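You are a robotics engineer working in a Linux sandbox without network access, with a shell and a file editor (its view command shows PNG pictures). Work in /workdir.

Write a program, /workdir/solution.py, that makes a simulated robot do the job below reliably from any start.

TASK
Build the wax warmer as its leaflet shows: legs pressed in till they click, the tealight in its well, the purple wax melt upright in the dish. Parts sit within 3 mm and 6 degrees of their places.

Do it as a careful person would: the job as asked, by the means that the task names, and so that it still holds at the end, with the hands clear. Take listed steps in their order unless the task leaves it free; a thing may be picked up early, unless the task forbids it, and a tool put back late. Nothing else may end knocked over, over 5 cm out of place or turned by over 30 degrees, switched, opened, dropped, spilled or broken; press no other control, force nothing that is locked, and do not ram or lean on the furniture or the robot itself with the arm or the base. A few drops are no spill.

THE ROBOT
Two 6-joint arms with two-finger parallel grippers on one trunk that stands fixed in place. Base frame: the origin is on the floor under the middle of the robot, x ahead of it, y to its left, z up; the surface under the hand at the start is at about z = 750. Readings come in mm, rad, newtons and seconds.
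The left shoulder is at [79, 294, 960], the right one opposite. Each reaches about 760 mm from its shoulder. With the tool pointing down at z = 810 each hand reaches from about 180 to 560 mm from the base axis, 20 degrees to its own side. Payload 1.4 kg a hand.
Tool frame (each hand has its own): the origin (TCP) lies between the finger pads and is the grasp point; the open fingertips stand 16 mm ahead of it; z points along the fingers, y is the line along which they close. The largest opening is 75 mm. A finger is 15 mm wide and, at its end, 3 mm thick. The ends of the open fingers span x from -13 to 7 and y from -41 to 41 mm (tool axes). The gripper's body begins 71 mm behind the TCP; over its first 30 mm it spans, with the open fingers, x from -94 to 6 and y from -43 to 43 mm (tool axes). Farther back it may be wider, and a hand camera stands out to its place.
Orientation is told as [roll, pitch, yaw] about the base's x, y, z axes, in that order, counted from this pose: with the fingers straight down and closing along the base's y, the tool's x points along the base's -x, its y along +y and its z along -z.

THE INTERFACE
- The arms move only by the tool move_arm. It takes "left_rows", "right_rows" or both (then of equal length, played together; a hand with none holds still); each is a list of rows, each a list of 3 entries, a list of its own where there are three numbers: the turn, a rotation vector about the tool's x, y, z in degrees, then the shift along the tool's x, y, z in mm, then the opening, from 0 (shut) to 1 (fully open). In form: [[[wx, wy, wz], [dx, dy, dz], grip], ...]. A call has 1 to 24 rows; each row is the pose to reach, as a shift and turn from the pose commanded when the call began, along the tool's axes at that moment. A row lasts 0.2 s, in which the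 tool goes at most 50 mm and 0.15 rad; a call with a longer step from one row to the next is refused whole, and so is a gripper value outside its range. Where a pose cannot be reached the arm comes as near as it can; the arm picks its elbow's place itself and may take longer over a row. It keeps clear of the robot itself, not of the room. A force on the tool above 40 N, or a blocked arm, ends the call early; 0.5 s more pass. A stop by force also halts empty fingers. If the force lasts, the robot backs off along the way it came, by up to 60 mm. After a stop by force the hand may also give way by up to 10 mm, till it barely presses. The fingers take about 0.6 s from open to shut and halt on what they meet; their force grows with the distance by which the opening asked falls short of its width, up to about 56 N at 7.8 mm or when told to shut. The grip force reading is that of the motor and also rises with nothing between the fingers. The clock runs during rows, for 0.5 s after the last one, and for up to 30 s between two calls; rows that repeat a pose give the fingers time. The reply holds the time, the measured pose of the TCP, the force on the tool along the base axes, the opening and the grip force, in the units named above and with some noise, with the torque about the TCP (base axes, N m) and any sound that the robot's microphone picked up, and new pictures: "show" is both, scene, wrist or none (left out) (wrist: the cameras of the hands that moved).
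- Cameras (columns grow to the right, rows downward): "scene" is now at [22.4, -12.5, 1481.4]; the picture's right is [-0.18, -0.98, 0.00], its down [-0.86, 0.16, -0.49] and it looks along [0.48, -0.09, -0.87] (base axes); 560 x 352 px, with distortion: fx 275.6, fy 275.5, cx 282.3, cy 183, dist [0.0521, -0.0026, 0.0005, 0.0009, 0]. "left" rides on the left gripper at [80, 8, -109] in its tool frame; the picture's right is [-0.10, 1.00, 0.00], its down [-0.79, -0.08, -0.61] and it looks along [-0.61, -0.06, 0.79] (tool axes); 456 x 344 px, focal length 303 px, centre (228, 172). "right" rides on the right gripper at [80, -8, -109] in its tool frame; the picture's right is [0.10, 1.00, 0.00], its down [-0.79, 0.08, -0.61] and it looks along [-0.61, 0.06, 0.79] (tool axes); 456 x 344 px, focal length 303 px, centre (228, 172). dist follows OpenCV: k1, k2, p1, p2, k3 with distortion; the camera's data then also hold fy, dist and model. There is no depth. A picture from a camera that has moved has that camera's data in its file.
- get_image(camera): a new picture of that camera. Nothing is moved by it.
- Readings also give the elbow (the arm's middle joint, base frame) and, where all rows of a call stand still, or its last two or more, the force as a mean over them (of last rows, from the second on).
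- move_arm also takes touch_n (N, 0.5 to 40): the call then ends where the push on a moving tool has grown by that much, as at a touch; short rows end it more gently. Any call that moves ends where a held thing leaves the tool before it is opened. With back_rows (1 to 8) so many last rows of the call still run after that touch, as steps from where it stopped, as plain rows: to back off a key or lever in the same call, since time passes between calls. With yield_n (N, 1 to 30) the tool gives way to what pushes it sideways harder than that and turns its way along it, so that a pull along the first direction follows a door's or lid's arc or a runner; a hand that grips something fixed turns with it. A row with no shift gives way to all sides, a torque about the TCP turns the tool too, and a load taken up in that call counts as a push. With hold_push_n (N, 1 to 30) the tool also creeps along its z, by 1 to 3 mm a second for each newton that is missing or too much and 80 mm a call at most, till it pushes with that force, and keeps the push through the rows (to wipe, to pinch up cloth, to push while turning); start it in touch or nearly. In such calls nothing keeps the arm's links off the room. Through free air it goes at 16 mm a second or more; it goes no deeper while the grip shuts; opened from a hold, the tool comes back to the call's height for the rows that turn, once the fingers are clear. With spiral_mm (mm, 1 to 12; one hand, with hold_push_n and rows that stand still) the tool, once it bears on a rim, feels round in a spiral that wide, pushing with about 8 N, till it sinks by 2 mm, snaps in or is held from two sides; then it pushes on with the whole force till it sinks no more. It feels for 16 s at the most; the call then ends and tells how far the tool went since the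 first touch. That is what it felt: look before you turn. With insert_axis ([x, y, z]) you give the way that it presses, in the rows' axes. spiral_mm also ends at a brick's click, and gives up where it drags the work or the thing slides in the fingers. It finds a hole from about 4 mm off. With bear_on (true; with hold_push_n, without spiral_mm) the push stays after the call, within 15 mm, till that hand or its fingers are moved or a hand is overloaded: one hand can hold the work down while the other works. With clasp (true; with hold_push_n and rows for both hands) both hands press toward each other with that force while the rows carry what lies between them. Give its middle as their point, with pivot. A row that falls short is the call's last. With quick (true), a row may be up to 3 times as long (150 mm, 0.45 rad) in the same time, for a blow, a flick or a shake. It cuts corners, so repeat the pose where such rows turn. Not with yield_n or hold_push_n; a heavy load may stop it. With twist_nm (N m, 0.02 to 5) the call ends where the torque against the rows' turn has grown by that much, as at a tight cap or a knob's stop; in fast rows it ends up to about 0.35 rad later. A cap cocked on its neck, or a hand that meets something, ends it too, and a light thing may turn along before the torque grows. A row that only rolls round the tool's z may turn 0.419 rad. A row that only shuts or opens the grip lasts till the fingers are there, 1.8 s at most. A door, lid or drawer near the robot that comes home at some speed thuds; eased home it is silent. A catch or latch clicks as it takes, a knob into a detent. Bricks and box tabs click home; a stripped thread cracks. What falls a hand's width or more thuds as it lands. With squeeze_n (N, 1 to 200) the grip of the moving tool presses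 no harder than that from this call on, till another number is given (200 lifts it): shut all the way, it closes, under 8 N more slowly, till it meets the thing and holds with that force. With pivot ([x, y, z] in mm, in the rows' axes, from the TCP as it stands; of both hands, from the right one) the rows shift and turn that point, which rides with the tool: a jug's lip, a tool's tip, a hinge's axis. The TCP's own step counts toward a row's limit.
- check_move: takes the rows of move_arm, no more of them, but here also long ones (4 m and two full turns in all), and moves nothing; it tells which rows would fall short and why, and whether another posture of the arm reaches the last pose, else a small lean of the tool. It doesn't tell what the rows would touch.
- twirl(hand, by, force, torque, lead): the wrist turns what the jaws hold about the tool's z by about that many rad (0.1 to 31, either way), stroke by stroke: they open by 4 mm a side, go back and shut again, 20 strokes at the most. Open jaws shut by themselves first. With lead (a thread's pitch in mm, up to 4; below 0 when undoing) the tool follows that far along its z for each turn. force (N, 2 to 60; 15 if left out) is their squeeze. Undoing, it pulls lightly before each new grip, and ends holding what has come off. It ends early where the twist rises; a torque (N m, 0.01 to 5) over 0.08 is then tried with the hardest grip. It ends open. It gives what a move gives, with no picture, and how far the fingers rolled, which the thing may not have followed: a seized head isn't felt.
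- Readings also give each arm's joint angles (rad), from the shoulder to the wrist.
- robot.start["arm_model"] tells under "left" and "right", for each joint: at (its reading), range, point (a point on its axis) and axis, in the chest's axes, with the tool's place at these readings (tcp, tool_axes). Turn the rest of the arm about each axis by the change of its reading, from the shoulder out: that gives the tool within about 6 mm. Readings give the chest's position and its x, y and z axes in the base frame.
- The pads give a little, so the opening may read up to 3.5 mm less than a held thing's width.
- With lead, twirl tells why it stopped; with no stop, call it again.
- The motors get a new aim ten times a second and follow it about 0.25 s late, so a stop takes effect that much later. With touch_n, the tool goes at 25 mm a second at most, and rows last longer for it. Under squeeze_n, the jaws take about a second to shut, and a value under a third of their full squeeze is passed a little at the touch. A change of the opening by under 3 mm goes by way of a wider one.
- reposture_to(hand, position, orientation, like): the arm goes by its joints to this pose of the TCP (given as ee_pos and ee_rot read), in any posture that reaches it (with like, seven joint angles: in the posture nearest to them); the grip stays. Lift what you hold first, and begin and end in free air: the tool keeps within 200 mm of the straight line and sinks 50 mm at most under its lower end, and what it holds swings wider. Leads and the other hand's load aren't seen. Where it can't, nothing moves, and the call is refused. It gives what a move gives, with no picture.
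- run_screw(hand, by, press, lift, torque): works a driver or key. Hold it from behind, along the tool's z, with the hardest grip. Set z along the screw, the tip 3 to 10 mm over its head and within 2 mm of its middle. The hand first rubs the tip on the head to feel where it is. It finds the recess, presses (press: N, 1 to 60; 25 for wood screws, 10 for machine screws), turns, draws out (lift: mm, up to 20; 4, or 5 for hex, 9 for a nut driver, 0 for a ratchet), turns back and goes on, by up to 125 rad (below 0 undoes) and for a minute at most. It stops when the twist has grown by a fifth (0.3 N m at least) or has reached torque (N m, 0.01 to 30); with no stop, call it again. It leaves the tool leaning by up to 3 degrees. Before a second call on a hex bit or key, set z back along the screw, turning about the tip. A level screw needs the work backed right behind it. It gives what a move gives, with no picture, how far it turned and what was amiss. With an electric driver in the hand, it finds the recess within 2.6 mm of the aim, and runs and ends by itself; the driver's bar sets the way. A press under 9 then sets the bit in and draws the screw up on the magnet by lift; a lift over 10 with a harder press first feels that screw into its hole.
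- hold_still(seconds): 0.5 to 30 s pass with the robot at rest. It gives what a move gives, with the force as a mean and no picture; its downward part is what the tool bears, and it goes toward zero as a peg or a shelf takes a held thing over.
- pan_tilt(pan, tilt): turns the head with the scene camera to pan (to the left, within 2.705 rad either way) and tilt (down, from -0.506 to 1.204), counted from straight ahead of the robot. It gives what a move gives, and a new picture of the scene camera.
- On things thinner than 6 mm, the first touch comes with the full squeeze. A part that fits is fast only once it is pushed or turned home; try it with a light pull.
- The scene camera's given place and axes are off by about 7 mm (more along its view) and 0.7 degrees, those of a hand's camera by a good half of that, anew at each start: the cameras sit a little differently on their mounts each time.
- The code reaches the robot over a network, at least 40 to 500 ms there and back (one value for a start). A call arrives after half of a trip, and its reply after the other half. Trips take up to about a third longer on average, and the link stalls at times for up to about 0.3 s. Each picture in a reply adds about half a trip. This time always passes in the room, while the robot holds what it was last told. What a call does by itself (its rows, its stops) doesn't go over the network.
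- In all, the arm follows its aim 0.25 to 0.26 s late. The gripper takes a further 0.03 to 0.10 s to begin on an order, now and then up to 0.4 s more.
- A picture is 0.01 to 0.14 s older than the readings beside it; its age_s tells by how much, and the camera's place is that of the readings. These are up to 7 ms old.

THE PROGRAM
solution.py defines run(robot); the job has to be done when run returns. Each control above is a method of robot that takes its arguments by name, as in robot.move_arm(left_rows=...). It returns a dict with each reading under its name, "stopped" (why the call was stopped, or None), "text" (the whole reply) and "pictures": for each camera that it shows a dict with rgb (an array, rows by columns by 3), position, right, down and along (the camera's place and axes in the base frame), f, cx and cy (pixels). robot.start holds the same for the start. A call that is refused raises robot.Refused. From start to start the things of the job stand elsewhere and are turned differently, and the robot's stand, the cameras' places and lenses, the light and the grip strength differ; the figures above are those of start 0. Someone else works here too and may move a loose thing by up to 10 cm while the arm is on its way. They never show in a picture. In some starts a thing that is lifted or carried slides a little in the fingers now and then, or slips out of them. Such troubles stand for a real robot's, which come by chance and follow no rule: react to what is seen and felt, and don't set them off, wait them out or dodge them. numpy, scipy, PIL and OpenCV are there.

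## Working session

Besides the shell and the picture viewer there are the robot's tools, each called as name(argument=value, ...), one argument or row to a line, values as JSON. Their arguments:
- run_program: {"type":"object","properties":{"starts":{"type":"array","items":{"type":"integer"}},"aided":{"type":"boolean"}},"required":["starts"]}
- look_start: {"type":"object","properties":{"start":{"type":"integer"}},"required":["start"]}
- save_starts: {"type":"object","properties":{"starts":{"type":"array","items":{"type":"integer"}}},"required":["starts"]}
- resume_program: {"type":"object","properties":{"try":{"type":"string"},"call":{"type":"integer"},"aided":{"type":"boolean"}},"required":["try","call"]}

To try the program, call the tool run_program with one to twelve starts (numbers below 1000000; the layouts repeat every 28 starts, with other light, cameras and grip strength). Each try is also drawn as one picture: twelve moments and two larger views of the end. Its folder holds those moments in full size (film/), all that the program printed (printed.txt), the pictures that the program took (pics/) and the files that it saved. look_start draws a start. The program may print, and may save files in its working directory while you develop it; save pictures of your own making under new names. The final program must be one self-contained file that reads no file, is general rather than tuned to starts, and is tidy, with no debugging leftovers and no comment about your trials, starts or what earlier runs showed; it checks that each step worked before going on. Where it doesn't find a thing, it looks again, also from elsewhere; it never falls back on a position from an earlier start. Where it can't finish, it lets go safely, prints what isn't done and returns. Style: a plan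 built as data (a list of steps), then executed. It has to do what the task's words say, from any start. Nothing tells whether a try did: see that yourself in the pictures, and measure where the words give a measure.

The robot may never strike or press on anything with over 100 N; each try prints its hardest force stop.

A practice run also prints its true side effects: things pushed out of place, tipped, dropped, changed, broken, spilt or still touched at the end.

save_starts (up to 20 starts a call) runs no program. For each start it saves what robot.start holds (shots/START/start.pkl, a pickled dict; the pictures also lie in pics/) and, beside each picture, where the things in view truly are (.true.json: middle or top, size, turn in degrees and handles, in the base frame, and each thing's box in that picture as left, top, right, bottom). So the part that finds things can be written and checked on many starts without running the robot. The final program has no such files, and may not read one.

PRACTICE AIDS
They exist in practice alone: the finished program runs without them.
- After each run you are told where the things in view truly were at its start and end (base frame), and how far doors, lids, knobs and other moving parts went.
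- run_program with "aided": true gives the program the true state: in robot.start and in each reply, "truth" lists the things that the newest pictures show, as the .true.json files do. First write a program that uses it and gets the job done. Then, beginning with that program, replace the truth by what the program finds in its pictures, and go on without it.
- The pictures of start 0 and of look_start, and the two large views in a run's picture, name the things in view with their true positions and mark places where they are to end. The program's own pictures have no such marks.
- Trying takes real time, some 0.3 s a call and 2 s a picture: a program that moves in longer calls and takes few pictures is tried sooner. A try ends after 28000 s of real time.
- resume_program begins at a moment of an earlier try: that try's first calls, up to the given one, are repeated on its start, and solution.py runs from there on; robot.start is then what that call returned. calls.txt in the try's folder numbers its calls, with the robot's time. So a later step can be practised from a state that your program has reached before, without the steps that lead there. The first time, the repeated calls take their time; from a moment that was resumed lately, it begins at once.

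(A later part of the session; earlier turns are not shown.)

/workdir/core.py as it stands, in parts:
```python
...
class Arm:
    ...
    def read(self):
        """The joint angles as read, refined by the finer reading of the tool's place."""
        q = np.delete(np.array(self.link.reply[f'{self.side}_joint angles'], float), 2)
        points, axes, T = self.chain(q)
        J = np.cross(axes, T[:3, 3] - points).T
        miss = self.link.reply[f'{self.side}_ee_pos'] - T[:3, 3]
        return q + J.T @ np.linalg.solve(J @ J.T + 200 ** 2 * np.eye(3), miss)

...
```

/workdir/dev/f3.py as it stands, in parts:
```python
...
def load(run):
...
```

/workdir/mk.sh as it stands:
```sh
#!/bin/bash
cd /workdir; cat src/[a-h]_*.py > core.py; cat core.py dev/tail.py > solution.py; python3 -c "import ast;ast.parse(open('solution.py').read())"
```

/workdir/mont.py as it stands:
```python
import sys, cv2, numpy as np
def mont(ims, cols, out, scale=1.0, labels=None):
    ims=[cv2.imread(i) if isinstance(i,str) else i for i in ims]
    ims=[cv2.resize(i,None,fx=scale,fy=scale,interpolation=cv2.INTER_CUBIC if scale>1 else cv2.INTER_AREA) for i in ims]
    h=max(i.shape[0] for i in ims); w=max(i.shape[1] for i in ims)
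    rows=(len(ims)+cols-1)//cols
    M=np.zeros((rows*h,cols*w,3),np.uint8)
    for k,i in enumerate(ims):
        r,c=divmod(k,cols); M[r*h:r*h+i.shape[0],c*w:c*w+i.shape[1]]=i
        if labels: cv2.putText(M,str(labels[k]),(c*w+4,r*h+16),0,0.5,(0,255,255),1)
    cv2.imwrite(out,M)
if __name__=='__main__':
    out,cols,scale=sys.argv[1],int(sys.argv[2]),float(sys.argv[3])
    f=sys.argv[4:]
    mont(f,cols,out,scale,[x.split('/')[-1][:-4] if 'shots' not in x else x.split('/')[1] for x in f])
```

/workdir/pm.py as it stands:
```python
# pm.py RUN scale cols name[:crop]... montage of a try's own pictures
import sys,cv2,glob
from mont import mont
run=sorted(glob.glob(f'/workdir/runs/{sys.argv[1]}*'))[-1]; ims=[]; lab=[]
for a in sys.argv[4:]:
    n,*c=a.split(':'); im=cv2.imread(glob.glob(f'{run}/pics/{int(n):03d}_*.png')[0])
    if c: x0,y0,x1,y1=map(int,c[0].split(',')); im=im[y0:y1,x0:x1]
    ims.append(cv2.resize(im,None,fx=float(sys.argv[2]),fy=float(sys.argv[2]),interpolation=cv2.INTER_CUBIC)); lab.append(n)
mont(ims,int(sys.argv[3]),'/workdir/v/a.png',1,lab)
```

```bash
cd /workdir; ./mk.sh; cp core.py solution.py; awk 'length>120' solution.py | wc -l; python3 - <<'E'
import ast,re,collections
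src=open('solution.py').read(); t=ast.parse(src)
names=collections.Counter(re.findall(r'[A-Za-z_]\w*',src))
defs=[n.name for n in ast.walk(t) if isinstance(n,(ast.FunctionDef,ast.ClassDef))]+[x.id for n in t.body if isinstance(n,ast.Assign) for tg in n.targets for x in ast.walk(tg) if isinstance(x,ast.Name)]+[a.asname or a.name for n in t.body if isinstance(n,(ast.Import,ast.ImportFrom)) for a in n.names]
print('unused:',[d for d in defs if names[d]<2])
E
grep -n "open(\|truth\|pickle\|print(" solution.py; grep -n -i "start [0-9]\|trial\|earlier run\|debug" solution.py
```

```text
0
unused: ['run']
1990:                print(f'{mishap}; trying again')
2009:            print(f'giving up: {mishap}')
2010:            print('not done: ' + '; '.join(step.name for step in steps[len(self.mounted):]))
2015:            print(f'the hands are not clear: {mishap}')
810:            trials = best + scale * self.random.standard_normal((int(np.clip(5 * (sway * scale) ** 2, 200, 4000)), 6))
811:            trials[0] = best
812:            score = self.agreement(outline, (moves @ trials.T).transpose(0, 2, 1))
813:            best, scale = trials[(score - 0.002 * np.square(trials).sum(1)).argmax()], scale / 3.5
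```

run_program(
  starts=[329,330,336,367,398,429,460,491,521,556,586,608],
)

```text
start 329: the program ran to its end; ended at 754 s after 468 calls; force stops 0; side effects: none; picture: runs/055_start329/film.png
truly, at the start (base frame, mm): warmer base middle [395.0, -91.0, 761.0], turned -24.0 degrees; beeswax tealight middle [535.0, -108.0, 758.0], turned -90.0 degrees; dish ring middle [311.0, 104.0, 768.0], turned -62.0 degrees; warmer dish middle [305.0, -311.0, 763.0], turned -142.0 degrees; wax melt middle [247.0, -29.0, 762.0], turned -177.0 degrees; warmer leg middle [459.0, 120.0, 810.0], turned 127.0 degrees; warmer leg middle [489.0, 80.0, 810.0], turned 127.0 degrees; warmer leg middle [520.0, 40.0, 810.0], turned 127.0 degrees; ring rest middle [311.0, 104.0, 757.0], turned -82.0 degrees; leg block middle [489.0, 80.0, 761.0], turned -53.0 degrees; wax warmer leaflet middle [480.0, -401.0, 883.0], turned -88.0 degrees; pin block middle [180.0, 470.0, 767.0], turned -90.0 degrees
truly, at the end (base frame, mm): warmer base middle [395.0, -91.0, 761.0], turned -25.0 degrees; dish ring middle [396.0, -91.0, 851.0], turned -24.0 degrees; warmer dish middle [395.0, -91.0, 854.0], turned -78.0 degrees; wax melt middle [395.0, -92.0, 858.0], turned -149.0 degrees; warmer leg middle [413.0, -53.0, 810.0], turned 126.0 degrees; warmer leg middle [355.0, -95.0, 810.0], turned 93.0 degrees; wick pin middle [179.0, 471.0, 807.0], turned 90.0 degrees; pin block middle [180.0, 470.0, 767.0], turned -90.0 degrees; ball mould leaflet middle [388.0, 610.0, 883.0], turned -90.0 degrees; clamp ring middle [50.0, 485.0, 767.0], turned 90.0 degrees; upper mould half middle [20.0, 600.0, 774.0], turned 90.0 degrees; wax warmer leaflet middle [480.0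, -401.0, 883.0], turned -88.0 degrees; mould tube middle [268.0, -877.0, 809.0], turned 90.0 degrees

start 330: the program ran to its end; ended at 722 s after 459 calls; force stops 0; side effects: none; picture: runs/055_start330/film.png
truly, at the start (base frame, mm): warmer base middle [433.0, -99.0, 761.0], turned 42.0 degrees; beeswax tealight middle [316.0, -162.0, 758.0], turned -7.0 degrees; dish ring middle [349.0, 85.0, 768.0], turned -63.0 degrees; warmer dish middle [378.0, -278.0, 763.0], turned 81.0 degrees; wax melt middle [569.0, -19.0, 762.0], turned -149.0 degrees; warmer leg middle [485.0, 122.0, 810.0], turned 87.0 degrees; warmer leg middle [482.0, 72.0, 810.0], turned 87.0 degrees; warmer leg middle [479.0, 22.0, 810.0], turned 87.0 degrees; ring rest middle [349.0, 85.0, 757.0], turned -83.0 degrees; leg block middle [482.0, 72.0, 761.0], turned -93.0 degrees; wick pin middle [229.0, 471.0, 807.0], turned 90.0 degrees; pin block middle [230.0, 470.0, 767.0], turned -90.0 degrees
truly, at the end (base frame, mm): warmer base middle [433.0, -99.0, 761.0], turned 42.0 degrees; beeswax tealight middle [433.0, -98.0, 775.0], turned 5.0 degrees; dish ring middle [433.0, -99.0, 851.0], turned -78.0 degrees; warmer dish middle [433.0, -99.0, 854.0], turned 108.0 degrees; wax melt middle [433.0, -99.0, 858.0], turned -105.0 degrees; warmer leg middle [405.0, -68.0, 810.0], turned 54.0 degrees; warmer leg middle [420.0, -138.0, 810.0], turned 41.0 degrees; warmer leg middle [473.0, -90.0, 810.0], turned 42.0 degrees; wick pin middle [229.0, 471.0, 807.0], turned 90.0 degrees; pin block middle [230.0, 470.0, 767.0], turned -90.0 degrees; ball mould leaflet middle [439.0, 610.0, 883.0], turned -90.0 degrees; wax warmer leaflet middle [544.0, -410.0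, 883.0], turned -90.0 degrees; mould tube middle [262.0, -877.0, 809.0], turned 90.0 degrees; mould tube middle [318.0, -877.0, 809.0], turned 90.0 degrees

start 336: the program ran to its end; ended at 882 s after 471 calls; force stops 0; side effects: none; picture: runs/055_start336/film.png
truly, at the start (base frame, mm): warmer base middle [543.0, 8.0, 761.0], turned -145.0 degrees; beeswax tealight middle [374.0, -13.0, 758.0], turned 112.0 degrees; dish ring middle [370.0, 161.0, 768.0], turned -54.0 degrees; warmer dish middle [356.0, -364.0, 763.0], turned -20.0 degrees; wax melt middle [328.0, -123.0, 762.0], turned -17.0 degrees; warmer leg middle [520.0, 250.0, 810.0], turned 82.0 degrees; warmer leg middle [514.0, 201.0, 810.0], turned 82.0 degrees; warmer leg middle [507.0, 151.0, 810.0], turned 82.0 degrees; ring rest middle [370.0, 161.0, 757.0], turned -74.0 degrees; wax warmer leaflet middle [523.0, -305.0, 883.0], turned -90.0 degrees; leg block middle [514.0, 201.0, 761.0], turned -98.0 degrees; tube block middle [290.0, -805.0, 761.0], turned -90.0 degrees; wick pin middle [229.0, 571.0, 807.0], turned 90.0 degrees
truly, at the end (base frame, mm): warmer base middle [544.0, 8.0, 761.0], turned -145.0 degrees; beeswax tealight middle [544.0, 8.0, 775.0], turned 116.0 degrees; dish ring middle [544.0, 8.0, 851.0], turned -27.0 degrees; warmer dish middle [544.0, 8.0, 854.0], turned 37.0 degrees; wax melt middle [544.0, 8.0, 858.0], turned 17.0 degrees; warmer leg middle [503.0, 5.0, 810.0], turned 53.0 degrees; warmer leg middle [561.0, 45.0, 810.0], turned -6.0 degrees; wick pin middle [229.0, 571.0, 807.0], turned 90.0 degrees; pin block middle [230.0, 570.0, 767.0], turned -90.0 degrees; mould tube middle [262.0, -777.0, 809.0], turned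 90.0 degrees; ball mould leaflet middle [439.0, 710.0, 883.0], turned -90.0 degrees; mould tube middle [318.0, -777.0, 809.0], turned 90.0 degrees; mould tube middle [262.0, -833.0, 809.0], turned 90.0 degrees; mould tube middle [318.0, -833.0, 809.0], turned 90.0 degrees; tube block middle [290.0, -805.0, 761.0], turned -90.0 degrees; thumb nut middle [170.0, -830.0, 758.0], turned 90.0 degrees
the leg slipped out of the fingers; trying again
the dish is not where it was; trying again

start 367: the program ran to its end; ended at 787 s after 452 calls; force stops 0; side effects: none; picture: runs/055_start367/film.png
truly, at the start (base frame, mm): warmer base middle [489.0, -113.0, 761.0], turned 71.0 degrees; beeswax tealight middle [363.0, -160.0, 758.0], turned -133.0 degrees; dish ring middle [434.0, 39.0, 768.0], turned -91.0 degrees; warmer dish middle [456.0, -360.0, 763.0], turned -45.0 degrees; wax melt middle [392.0, -284.0, 762.0], turned -105.0 degrees; warmer leg middle [665.0, 17.0, 810.0], turned 70.0 degrees; warmer leg middle [648.0, -30.0, 810.0], turned 70.0 degrees; warmer leg middle [631.0, -77.0, 810.0], turned 70.0 degrees; ring rest middle [434.0, 39.0, 757.0], turned -111.0 degrees; wax warmer leaflet middle [644.0, -410.0, 883.0], turned -90.0 degrees; wick pin middle [329.0, 471.0, 807.0], turned 90.0 degrees; pin block middle [330.0, 470.0, 767.0], turned -90.0 degrees; leg block middle [648.0, -30.0, 761.0], turned -110.0 degrees
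truly, at the end (base frame, mm): warmer base middle [488.0, -113.0, 761.0], turned 71.0 degrees; beeswax tealight middle [488.0, -113.0, 775.0], turned -143.0 degrees; dish ring middle [488.0, -113.0, 851.0], turned -50.0 degrees; warmer dish middle [488.0, -113.0, 854.0], turned -17.0 degrees; wax melt middle [487.0, -113.0, 858.0], turned -84.0 degrees; warmer leg middle [450.0, -99.0, 810.0], turned 49.0 degrees; warmer leg middle [496.0, -153.0, 810.0], turned 39.0 degrees; warmer leg middle [520.0, -86.0, 810.0], turned 60.0 degrees; wick pin middle [329.0, 471.0, 807.0], turned 90.0 degrees; clamp ring middle [200.0, 485.0, 767.0], turned 90.0 degrees; upper mould half middle [170.0, 600.0, 774.0], turned 90.0 degrees; pin block middle [330.0, 470.0, 767.0], turned -90.0 degrees; ball mould leaflet middle [539.0, 610.0, 883.0], turned -90.0 degrees

start 398: the program ran to its end; ended at 874 s after 472 calls; force stops 0; side effects: none; picture: runs/055_start398/film.png
truly, at the start (base frame, mm): warmer base middle [432.0, -12.0, 761.0], turned 175.0 degrees; beeswax tealight middle [220.0, -301.0, 758.0], turned 103.0 degrees; dish ring middle [228.0, 161.0, 768.0], turned -59.0 degrees; warmer dish middle [224.0, -166.0, 763.0], turned -11.0 degrees; wax melt middle [365.0, 88.0, 762.0], turned 103.0 degrees; warmer leg middle [391.0, 255.0, 810.0], turned 88.0 degrees; warmer leg middle [390.0, 205.0, 810.0], turned 88.0 degrees; warmer leg middle [388.0, 155.0, 810.0], turned 88.0 degrees; leg block middle [390.0, 205.0, 761.0], turned -92.0 degrees; ring rest middle [228.0, 161.0, 757.0], turned -79.0 degrees; wax warmer leaflet middle [441.0, -307.0, 883.0], turned -88.0 degrees; pin block middle [130.0, 570.0, 767.0], turned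 -90.0 degrees
truly, at the end (base frame, mm): warmer base middle [432.0, -12.0, 761.0], turned 175.0 degrees; beeswax tealight middle [432.0, -12.0, 775.0], turned -9.0 degrees; dish ring middle [434.0, -12.0, 851.0], turned 55.0 degrees; warmer dish middle [433.0, -12.0, 854.0], turned 99.0 degrees; wax melt middle [432.0, -12.0, 858.0], turned 105.0 degrees; warmer leg middle [399.0, 11.0, 810.0], turned 55.0 degrees; warmer leg middle [429.0, -53.0, 810.0], turned -5.0 degrees; warmer leg middle [470.0, 5.0, 810.0], turned 34.0 degrees; pin block middle [130.0, 570.0, 767.0], turned -90.0 degrees; ball mould leaflet middle [339.0, 710.0, 883.0], turned -90.0 degrees; mould tube middle [218.0, -777.0, 809.0], turned 90.0 degrees; mould tube middle [162.0, -777.0, 809.0], turned 90.0 degrees; wax warmer leaflet middle [441.0, -307.0, 883.0], turned -88.0 degrees; mould tube middle [218.0, -833.0, 809.0], turned 90.0 degrees; mould tube middle [162.0, -833.0, 809.0], turned 90.0 degrees; tube block middle [190.0, -805.0, 761.0], turned -90.0 degrees
the right arm was stopped in row 24 (right hand): the held thing left the tool; the commanded pose is now the measured one; trying again

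start 429: the program ran to its end; ended at 620 s after 419 calls; force stops 0; side effects: none; picture: runs/055_start429/film.png
truly, at the start (base frame, mm): warmer base middle [468.0, -224.0, 761.0], turned 87.0 degrees; beeswax tealight middle [329.0, -125.0, 758.0], turned -131.0 degrees; dish ring middle [478.0, -54.0, 768.0], turned -105.0 degrees; warmer dish middle [364.0, -437.0, 763.0], turned -65.0 degrees; wax melt middle [437.0, -321.0, 762.0], turned 167.0 degrees; warmer leg middle [599.0, -86.0, 810.0], turned 85.0 degrees; warmer leg middle [594.0, -136.0, 810.0], turned 85.0 degrees; warmer leg middle [590.0, -186.0, 810.0], turned 85.0 degrees; wick pin middle [279.0, 371.0, 807.0], turned 90.0 degrees; pin block middle [280.0, 370.0, 767.0], turned -90.0 degrees; ball mould leaflet middle [489.0, 510.0, 883.0], turned -90.0 degrees; ring rest middle [478.0, -54.0, 757.0], turned -125.0 degrees; leg block middle [594.0, -136.0, 761.0], turned -95.0 degrees; wax warmer leaflet middle [592.0, -507.0, 883.0], turned -89.0 degrees
truly, at the end (base frame, mm): warmer base middle [468.0, -224.0, 761.0], turned 87.0 degrees; beeswax tealight middle [468.0, -225.0, 775.0], turned -153.0 degrees; dish ring middle [468.0, -224.0, 851.0], turned -152.0 degrees; warmer dish middle [468.0, -224.0, 854.0], turned -36.0 degrees; wax melt middle [467.0, -224.0, 858.0], turned 107.0 degrees; warmer leg middle [487.0, -260.0, 810.0], turned 98.0 degrees; warmer leg middle [491.0, -189.0, 810.0], turned 127.0 degrees; warmer leg middle [427.0, -222.0, 810.0], turned 88.0 degrees; wick pin middle [279.0, 371.0, 807.0], turned 90.0 degrees; pin block middle [280.0, 370.0, 767.0], turned -90.0 degrees; ball mould leaflet middle [489.0, 510.0, 883.0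], turned -90.0 degrees

start 460: the program ran to its end; ended at 1095 s after 635 calls; force stops 0; side effects: none; picture: runs/055_start460/film.png
truly, at the start (base frame, mm): warmer base middle [528.0, -138.0, 761.0], turned 2.0 degrees; beeswax tealight middle [471.0, -378.0, 758.0], turned 144.0 degrees; dish ring middle [511.0, 92.0, 768.0], turned -97.0 degrees; warmer dish middle [464.0, -286.0, 763.0], turned 39.0 degrees; wax melt middle [393.0, -409.0, 762.0], turned -122.0 degrees; warmer leg middle [689.0, 28.0, 810.0], turned 71.0 degrees; warmer leg middle [673.0, -19.0, 810.0], turned 71.0 degrees; warmer leg middle [656.0, -66.0, 810.0], turned 71.0 degrees; wick pin middle [329.0, 421.0, 807.0], turned 90.0 degrees; pin block middle [330.0, 420.0, 767.0], turned -90.0 degrees; ball mould leaflet middle [539.0, 560.0, 883.0], turned -90.0 degrees; ring rest middle [511.0, 92.0, 757.0], turned -117.0 degrees
truly, at the end (base frame, mm): warmer base middle [528.0, -138.0, 761.0], turned 3.0 degrees; beeswax tealight middle [528.0, -139.0, 775.0], turned 178.0 degrees; dish ring middle [528.0, -139.0, 851.0], turned -117.0 degrees; warmer dish middle [528.0, -138.0, 854.0], turned 63.0 degrees; wax melt middle [528.0, -136.0, 858.0], turned -59.0 degrees; warmer leg middle [493.0, -160.0, 810.0], turned 43.0 degrees; warmer leg middle [526.0, -97.0, 810.0], turned 64.0 degrees; warmer leg middle [564.0, -157.0, 810.0], turned 45.0 degrees; wick pin middle [329.0, 421.0, 807.0], turned 90.0 degrees; pin block middle [330.0, 420.0, 767.0], turned -90.0 degrees; ball mould leaflet middle [539.0, 560.0, 883.0], turned -90.0 degrees

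start 491: the program ran to its end; ended at 961 s after 505 calls; force stops 0; side effects: none; picture: runs/055_start491/film.png
truly, at the start (base frame, mm): warmer base middle [353.0, -87.0, 761.0], turned -58.0 degrees; beeswax tealight middle [291.0, -241.0, 758.0], turned 13.0 degrees; dish ring middle [421.0, 199.0, 768.0], turned -91.0 degrees; warmer dish middle [376.0, -218.0, 763.0], turned -87.0 degrees; wax melt middle [310.0, -342.0, 762.0], turned -56.0 degrees; warmer leg middle [583.0, 191.0, 810.0], turned 85.0 degrees; warmer leg middle [578.0, 141.0, 810.0], turned 85.0 degrees; warmer leg middle [574.0, 92.0, 810.0], turned 85.0 degrees; wick pin middle [229.0, 521.0, 807.0], turned 90.0 degrees; pin block middle [230.0, 520.0, 767.0], turned -90.0 degrees; clamp ring middle [100.0, 535.0, 767.0], turned 90.0 degrees; wax warmer leaflet middle [544.0, -360.0, 883.0], turned -90.0 degrees; ball mould leaflet middle [439.0, 660.0, 883.0], turned -90.0 degrees; ring rest middle [421.0, 199.0, 757.0], turned -111.0 degrees
truly, at the end (base frame, mm): warmer base middle [353.0, -87.0, 761.0], turned -58.0 degrees; beeswax tealight middle [353.0, -88.0, 775.0], turned 35.0 degrees; dish ring middle [353.0, -87.0, 851.0], turned -179.0 degrees; warmer dish middle [353.0, -88.0, 854.0], turned -65.0 degrees; wax melt middle [353.0, -87.0, 858.0], turned 16.0 degrees; warmer leg middle [317.0, -68.0, 810.0], turned 31.0 degrees; warmer leg middle [354.0, -128.0, 810.0], turned 12.0 degrees; warmer leg middle [388.0, -66.0, 810.0], turned 22.0 degrees; wick pin middle [229.0, 521.0, 807.0], turned 90.0 degrees; pin block middle [230.0, 520.0, 767.0], turned -90.0 degrees; ball mould leaflet middle [439.0, 660.0, 883.0], turned -90.0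 degrees; mould tube middle [262.0, -827.0, 809.0], turned 90.0 degrees; mould tube middle [318.0, -827.0, 809.0], turned 90.0 degrees; mould tube middle [262.0, -883.0, 809.0], turned 90.0 degrees

start 521: the program ran to its end; ended at 732 s after 427 calls; force stops 0; side effects: none; picture: runs/055_start521/film.png
truly, at the start (base frame, mm): warmer base middle [497.0, -85.0, 761.0], turned 170.0 degrees; beeswax tealight middle [273.0, -203.0, 758.0], turned -155.0 degrees; dish ring middle [309.0, 57.0, 768.0], turned -84.0 degrees; warmer dish middle [272.0, -129.0, 763.0], turned -100.0 degrees; wax melt middle [535.0, 31.0, 762.0], turned -158.0 degrees; warmer leg middle [434.0, 147.0, 810.0], turned 85.0 degrees; warmer leg middle [429.0, 98.0, 810.0], turned 85.0 degrees; warmer leg middle [425.0, 48.0, 810.0], turned 85.0 degrees; ring rest middle [309.0, 57.0, 757.0], turned -104.0 degrees; leg block middle [429.0, 98.0, 761.0], turned -95.0 degrees; wax warmer leaflet middle [465.0, -390.0, 883.0], turned -99.0 degrees; pin block middle [180.0, 470.0, 767.0], turned -90.0 degrees
truly, at the end (base frame, mm): warmer base middle [497.0, -85.0, 761.0], turned 170.0 degrees; beeswax tealight middle [497.0, -86.0, 775.0], turned 165.0 degrees; dish ring middle [498.0, -85.0, 851.0], turned -70.0 degrees; warmer dish middle [497.0, -85.0, 854.0], turned -138.0 degrees; wax melt middle [496.0, -84.0, 858.0], turned -173.0 degrees; warmer leg middle [466.0, -59.0, 810.0], turned 70.0 degrees; warmer leg middle [490.0, -126.0, 810.0], turned -31.0 degrees; warmer leg middle [536.0, -71.0, 810.0], turned 31.0 degrees; wick pin middle [179.0, 471.0, 807.0], turned 90.0 degrees; pin block middle [180.0, 470.0, 767.0], turned -90.0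 degrees; ball mould leaflet middle [389.0, 610.0, 883.0], turned -90.0 degrees; clamp ring middle [50.0, 485.0, 767.0], turned 90.0 degrees; upper mould half middle [20.0, 600.0, 774.0], turned 90.0 degrees; wax warmer leaflet middle [465.0, -390.0, 883.0], turned -99.0 degrees; mould tube middle [212.0, -877.0, 809.0], turned 90.0 degrees; mould tube middle [268.0, -877.0, 809.0], turned 90.0 degrees

start 556: the program ran to its end; ended at 895 s after 488 calls; force stops 0; side effects: none; picture: runs/055_start556/film.png
truly, at the start (base frame, mm): warmer base middle [366.0, -94.0, 761.0], turned -156.0 degrees; beeswax tealight middle [251.0, -107.0, 758.0], turned -49.0 degrees; dish ring middle [314.0, 88.0, 768.0], turned -83.0 degrees; warmer dish middle [300.0, -237.0, 763.0], turned -61.0 degrees; wax melt middle [528.0, 24.0, 762.0], turned -65.0 degrees; warmer leg middle [427.0, 163.0, 810.0], turned 103.0 degrees; warmer leg middle [438.0, 114.0, 810.0], turned 103.0 degrees; warmer leg middle [449.0, 66.0, 810.0], turned 103.0 degrees; ring rest middle [314.0, 88.0, 757.0], turned -103.0 degrees; leg block middle [438.0, 114.0, 761.0], turned -77.0 degrees; wax warmer leaflet middle [475.0, -411.0, 883.0], turned -89.0 degrees; pin block middle [180.0, 470.0, 767.0], turned -90.0 degrees
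truly, at the end (base frame, mm): warmer base middle [367.0, -94.0, 761.0], turned -157.0 degrees; dish ring middle [367.0, -95.0, 851.0], turned -156.0 degrees; warmer dish middle [366.0, -95.0, 854.0], turned -77.0 degrees; wax melt middle [366.0, -94.0, 858.0], turned -92.0 degrees; warmer leg middle [326.0, -90.0, 810.0], turned 64.0 degrees; warmer leg middle [391.0, -61.0, 810.0], turned 92.0 degrees; wick pin middle [179.0, 471.0, 807.0], turned 90.0 degrees; pin block middle [180.0, 470.0, 767.0], turned -90.0 degrees; ball mould leaflet middle [388.0, 610.0, 883.0], turned -90.0 degrees; clamp ring middle [50.0, 485.0, 767.0], turned 90.0 degrees; upper mould half middle [20.0, 600.0, 774.0], turned 90.0 degrees; wax warmer leaflet middle [475.0, -411.0, 883.0], turned -89.0 degrees; mould tube middle [212.0, -877.0, 809.0], turned 90.0 degrees; mould tube middle [268.0, -877.0, 809.0], turned 90.0 degrees

start 586: the program ran to its end; ended at 730 s after 451 calls; force stops 0; side effects: none; picture: runs/055_start586/film.png
truly, at the start (base frame, mm): warmer base middle [491.0, -54.0, 761.0], turned -163.0 degrees; beeswax tealight middle [308.0, -70.0, 758.0], turned -173.0 degrees; dish ring middle [334.0, 81.0, 768.0], turned -82.0 degrees; warmer dish middle [359.0, -422.0, 763.0], turned 52.0 degrees; wax melt middle [297.0, -208.0, 762.0], turned 131.0 degrees; warmer leg middle [537.0, 168.0, 810.0], turned 107.0 degrees; warmer leg middle [551.0, 120.0, 810.0], turned 107.0 degrees; warmer leg middle [566.0, 73.0, 810.0], turned 107.0 degrees; ring rest middle [334.0, 81.0, 757.0], turned -102.0 degrees; leg block middle [551.0, 120.0, 761.0], turned -73.0 degrees; wax warmer leaflet middle [544.0, -360.0, 883.0], turned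 -90.0 degrees; pin block middle [230.0, 520.0, 767.0], turned -90.0 degrees
truly, at the end (base frame, mm): warmer base middle [436.0, -40.0, 761.0], turned -160.0 degrees; dish ring middle [436.0, -39.0, 851.0], turned -40.0 degrees; warmer dish middle [436.0, -40.0, 854.0], turned 114.0 degrees; wax melt middle [436.0, -39.0, 858.0], turned 153.0 degrees; warmer leg middle [462.0, -8.0, 810.0], turned 130.0 degrees; warmer leg middle [396.0, -33.0, 810.0], turned 73.0 degrees; wick pin middle [229.0, 521.0, 807.0], turned 90.0 degrees; pin block middle [230.0, 520.0, 767.0], turned -90.0 degrees; ball mould leaflet middle [438.0, 660.0, 883.0], turned -90.0 degrees; mould tube middle [262.0, -827.0, 809.0], turned 90.0 degrees; mould tube middle [318.0, -827.0, 809.0], turned 90.0 degrees; mould tube middle [262.0, -883.0, 809.0], turned 90.0 degrees
the right hand does not see the base; trying again

start 608: the program ran to its end; ended at 869 s after 473 calls; force stops 0; side effects: none; picture: runs/055_start608/film.png
truly, at the start (base frame, mm): warmer base middle [462.0, -8.0, 761.0], turned 23.0 degrees; beeswax tealight middle [290.0, 47.0, 758.0], turned -138.0 degrees; dish ring middle [290.0, 179.0, 768.0], turned -95.0 degrees; warmer dish middle [308.0, -72.0, 763.0], turned -33.0 degrees; wax melt middle [224.0, -26.0, 762.0], turned -59.0 degrees; warmer leg middle [427.0, 227.0, 810.0], turned 101.0 degrees; warmer leg middle [436.0, 177.0, 810.0], turned 101.0 degrees; warmer leg middle [446.0, 128.0, 810.0], turned 101.0 degrees; ring rest middle [290.0, 179.0, 757.0], turned -115.0 degrees; leg block middle [436.0, 177.0, 761.0], turned -79.0 degrees; wax warmer leaflet middle [494.0, -310.0, 883.0], turned -90.0 degrees
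truly, at the end (base frame, mm): warmer base middle [462.0, -8.0, 761.0], turned 23.0 degrees; beeswax tealight middle [462.0, -8.0, 775.0], turned -125.0 degrees; dish ring middle [462.0, -8.0, 851.0], turned -97.0 degrees; warmer dish middle [462.0, -8.0, 854.0], turned -41.0 degrees; wax melt middle [462.0, -8.0, 858.0], turned -31.0 degrees; warmer leg middle [437.0, -41.0, 810.0], turned 33.0 degrees; warmer leg middle [446.0, 30.0, 810.0], turned 134.0 degrees; wick pin middle [179.0, 571.0, 807.0], turned 90.0 degrees; pin block middle [180.0, 570.0, 767.0], turned -90.0 degrees; clamp ring middle [50.0, 585.0, 767.0], turned 90.0 degrees; ball mould leaflet middle [389.0, 710.0, 883.0], turned -90.0 degrees; mould tube middle [212.0, -777.0, 809.0], turned 90.0 degrees; mould tube middle [268.0, -777.0, 809.0], turned 90.0 degrees; upper mould half middle [20.0, 700.0, 774.0], turned 90.0 degrees; mould tube middle [212.0, -833.0, 809.0], turned 90.0 degrees; mould tube middle [268.0, -833.0, 809.0], turned 90.0 degrees
the melt is not where it was; trying again
```

View /workdir/runs/055_start586/film.png

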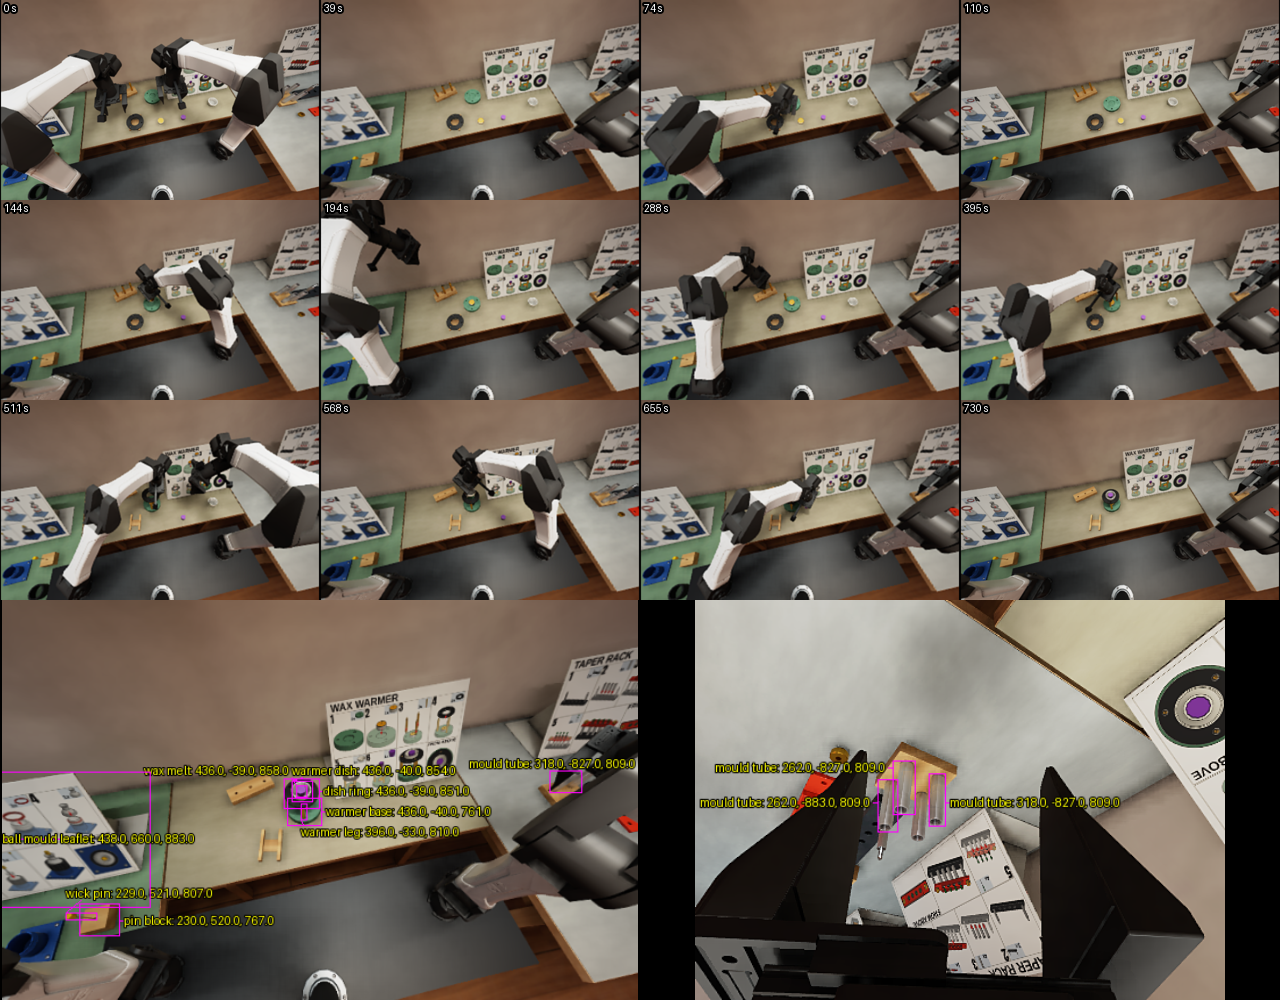

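```bash
cd /workdir; cmp solution.py runs/055_start586/solution.py && echo same; cp solution.py final_v12.py; ls runs/055_start586/film; ls runs/055_start586/pics/*.png | sed 's/.*\///' | sort -n | head -24 | tr '\n' ' '; python3 - <<'E'
import cv2,glob,re
from mont import mont
ims=[];lab=[]
for r in sorted(glob.glob('runs/055_*')):
    ps=sorted(glob.glob(r+'/pics/*.png'),key=lambda p:int(p.split('/')[-1].split('_')[0]))
    ps=[p for p in ps if 'scene' not in p]
    ims.append(cv2.resize(cv2.imread(ps[-1])[0:190,118:338],None,fx=1.7,fy=1.7,interpolation=cv2.INTER_CUBIC)); lab.append(r[-3:]+' '+ps[-1].split('/')[-1])
mont(ims,4,'v/b.png',1,lab)
E
```

```text
same
00_0s.png
01_39s.png
02_74s.png
03_110s.png
04_144s.png
05_194s.png
06_288s.png
07_395s.png
08_511s.png
09_568s.png
10_655s.png
11_730s.png
000_left.png 000_right.png 000_scene.png 007_scene.png 012_left.png 016_left.png 023_right.png 026_right.png 030_right.png 035_scene.png 040_left.png 044_left.png 048_left.png 055_right.png 059_right.png 062_right.png 066_scene.png 067_scene.png 068_scene.png 073_right.png 076_right.png 083_right.png 087_right.png 091_right.png 
```

View /workdir/v/b.png

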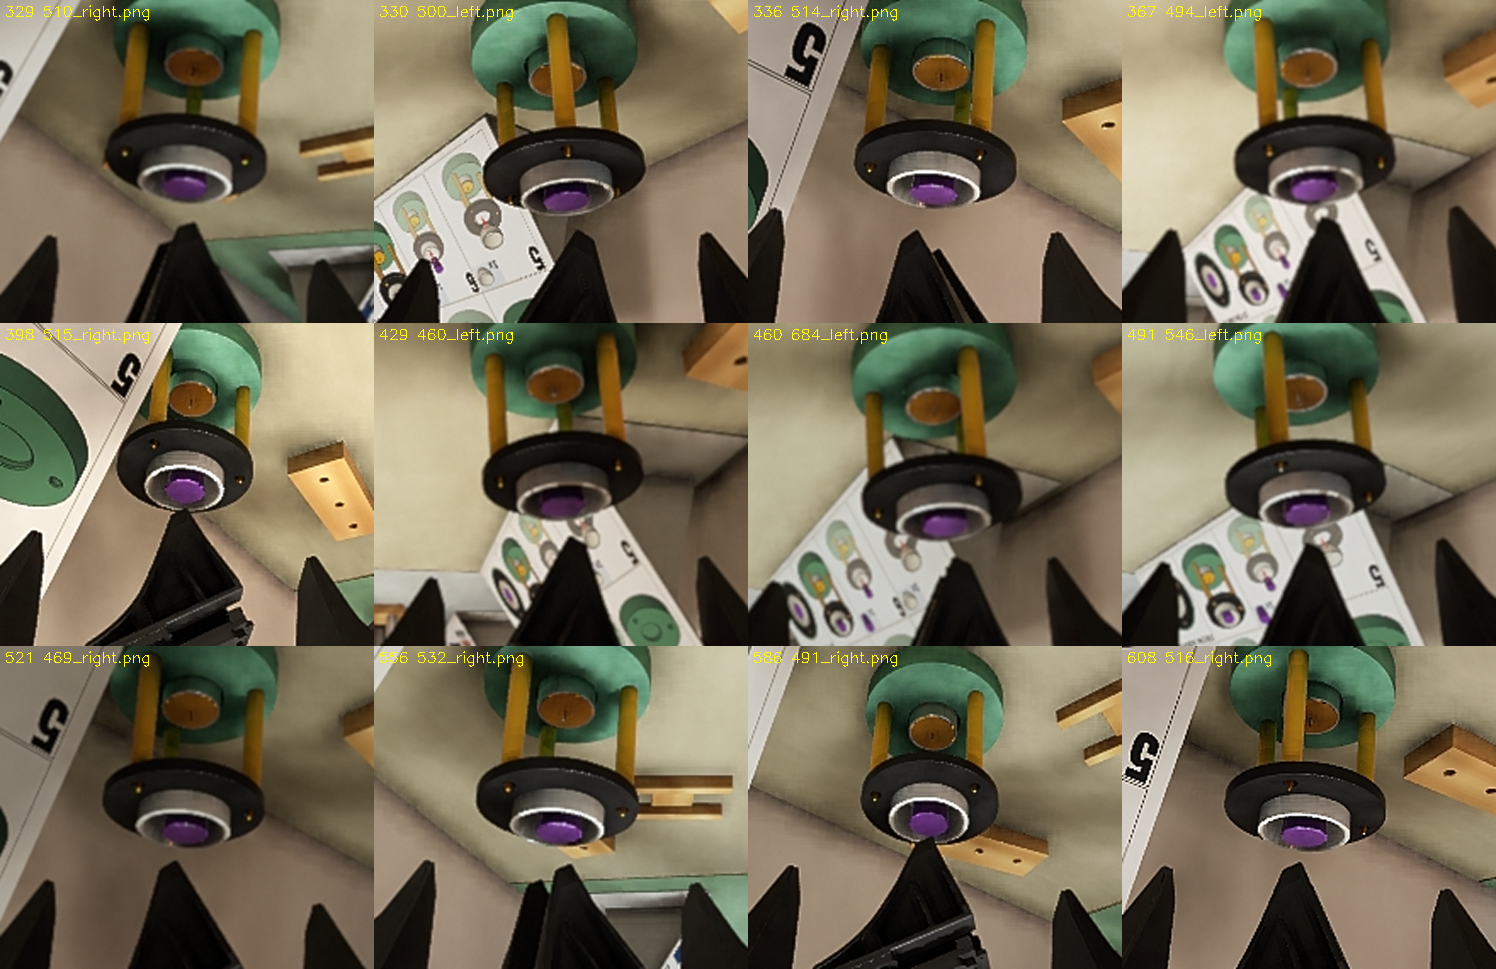

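```bash
cd /workdir; python3 pm.py 055_start586 0.7 4 16 23 26 30; python3 - <<'E'
import cv2,glob,json
from mont import mont
for n in (23,26,30): print(n, json.load(open(f'runs/055_start586/pics/{n:03d}_right.json'))['position'])
ims=[];lab=[]
for s in (336,398,460):
    for p in sorted(glob.glob(f'runs/055_start{s}/pics/*_scene.png'))[2:]:
        ims.append(cv2.imread(p)[90:260,140:420]); lab.append(f'{s} '+p.split('/')[-1][:3])
mont(ims,6,'v/b.png',1,lab); print(len(ims))
E
```

```text
23 [279.9, -143.0, 954.2]
26 [292.1, -147.5, 888.0]
30 [301.5, -73.0, 897.4]
33
```

View /workdir/v/a.png

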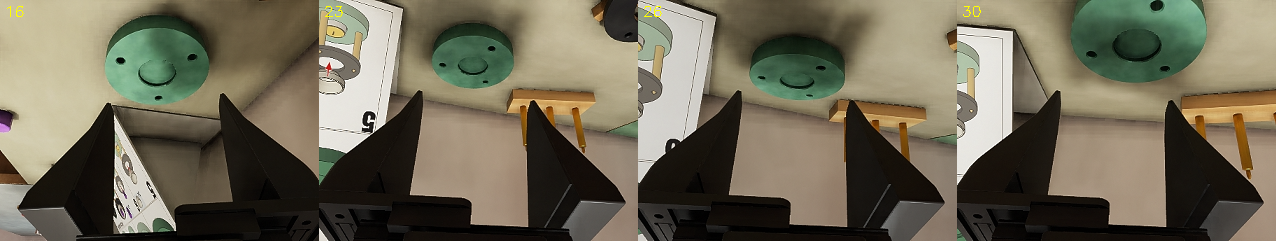

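View /workdir/v/b.png

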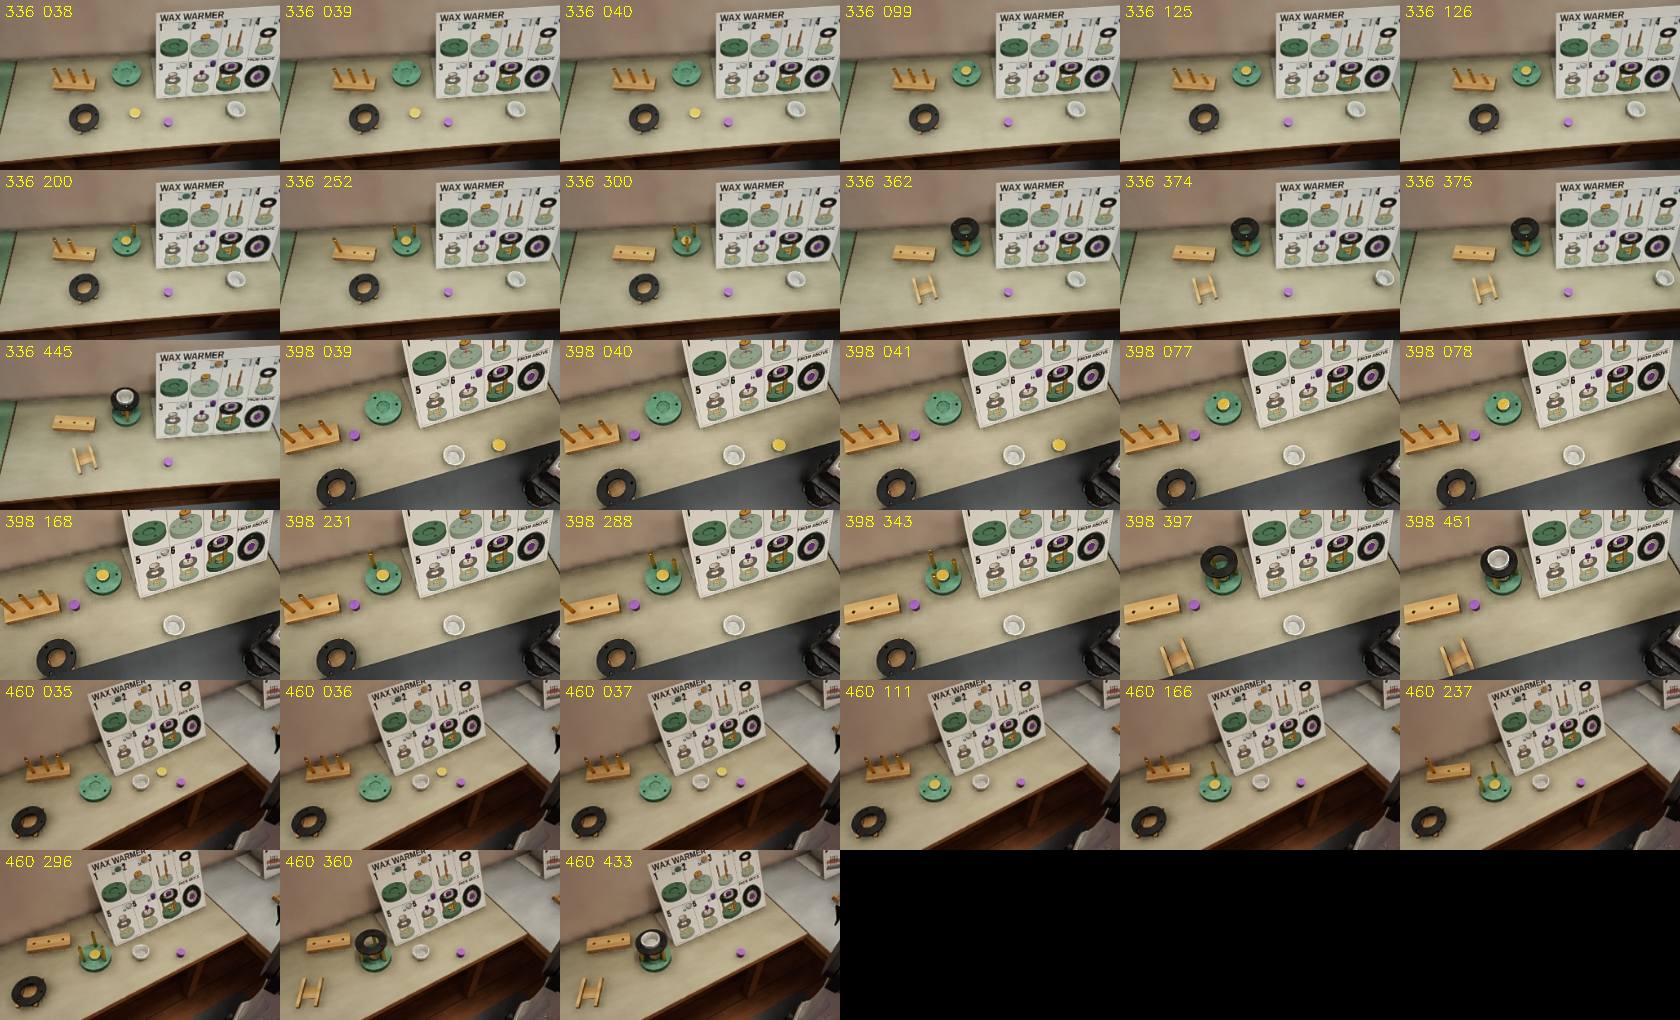

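```bash
cd /workdir; python3 - <<'E'
import cv2,glob,json
from mont import mont
ims=[];lab=[]
for p in sorted(glob.glob('runs/055_start460/pics/*.png')):
    n=int(p.split('/')[-1][:3])
    if n>470:
        d=json.load(open(p[:-3]+'json')); print(p.split('/')[-1][:5],[round(x) for x in d['position']],end='; ')
        if 'right' in p: ims.append(cv2.imread(p)[20:200,128:328]); lab.append(str(n))
mont(ims,8,'v/b.png',1,lab); print(len(ims))
E
```

```text
472_r [416, -190, 962]; 473_l [348, 102, 1005]; 479_r [414, -192, 961]; 480_l [348, 102, 1004]; 487_r [413, -195, 956]; 488_l [348, 102, 1004]; 495_r [412, -192, 933]; 496_l [348, 102, 1004]; 502_r [417, -193, 938]; 503_l [348, 102, 1004]; 509_r [414, -192, 937]; 510_l [348, 102, 1004]; 516_r [414, -194, 970]; 517_l [348, 102, 1004]; 519_r [415, -194, 971]; 520_l [348, 102, 1004]; 528_r [417, -188, 1027]; 531_r [415, -191, 972]; 537_r [416, -192, 961]; 540_r [416, -192, 939]; 544_r [417, -193, 968]; 547_r [419, -196, 1000]; 552_r [420, -195, 986]; 553_l [343, 97, 1005]; 559_r [418, -194, 962]; 560_l [343, 97, 1005]; 567_r [418, -194, 962]; 568_l [343, 97, 1005]; 574_r [413, -193, 956]; 575_l [343, 97, 1005]; 582_r [414, -196, 933]; 583_l [343, 96, 1005]; 589_r [415, -196, 936]; 590_l [343, 96, 1005]; 596_r [415, -194, 935]; 597_l [343, 96, 1005]; 603_r [417, -196, 972]; 604_l [343, 96, 1005]; 606_r [417, -196, 972]; 607_l [343, 96, 1005]; 615_r [408, -150, 1030]; 618_r [406, -152, 978]; 624_r [408, -153, 965]; 628_r [409, -154, 944]; 632_r [409, -154, 978]; 635_r [419, -193, 1007]; 640_r [420, -195, 983]; 641_l [346, 102, 1005]; 648_r [421, -194, 968]; 649_l [346, 102, 1005]; 652_r [420, -191, 967]; 653_l [346, 102, 1005]; 660_r [419, -193, 944]; 661_l [346, 102, 1005]; 668_r [422, -192, 945]; 669_l [346, 101, 1005]; 674_r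 [422, -191, 946]; 675_l [346, 101, 1005]; 680_r [423, -192, 979]; 681_l [346, 101, 1005]; 683_r [423, -192, 979]; 684_l [346, 101, 1005]; 37
```

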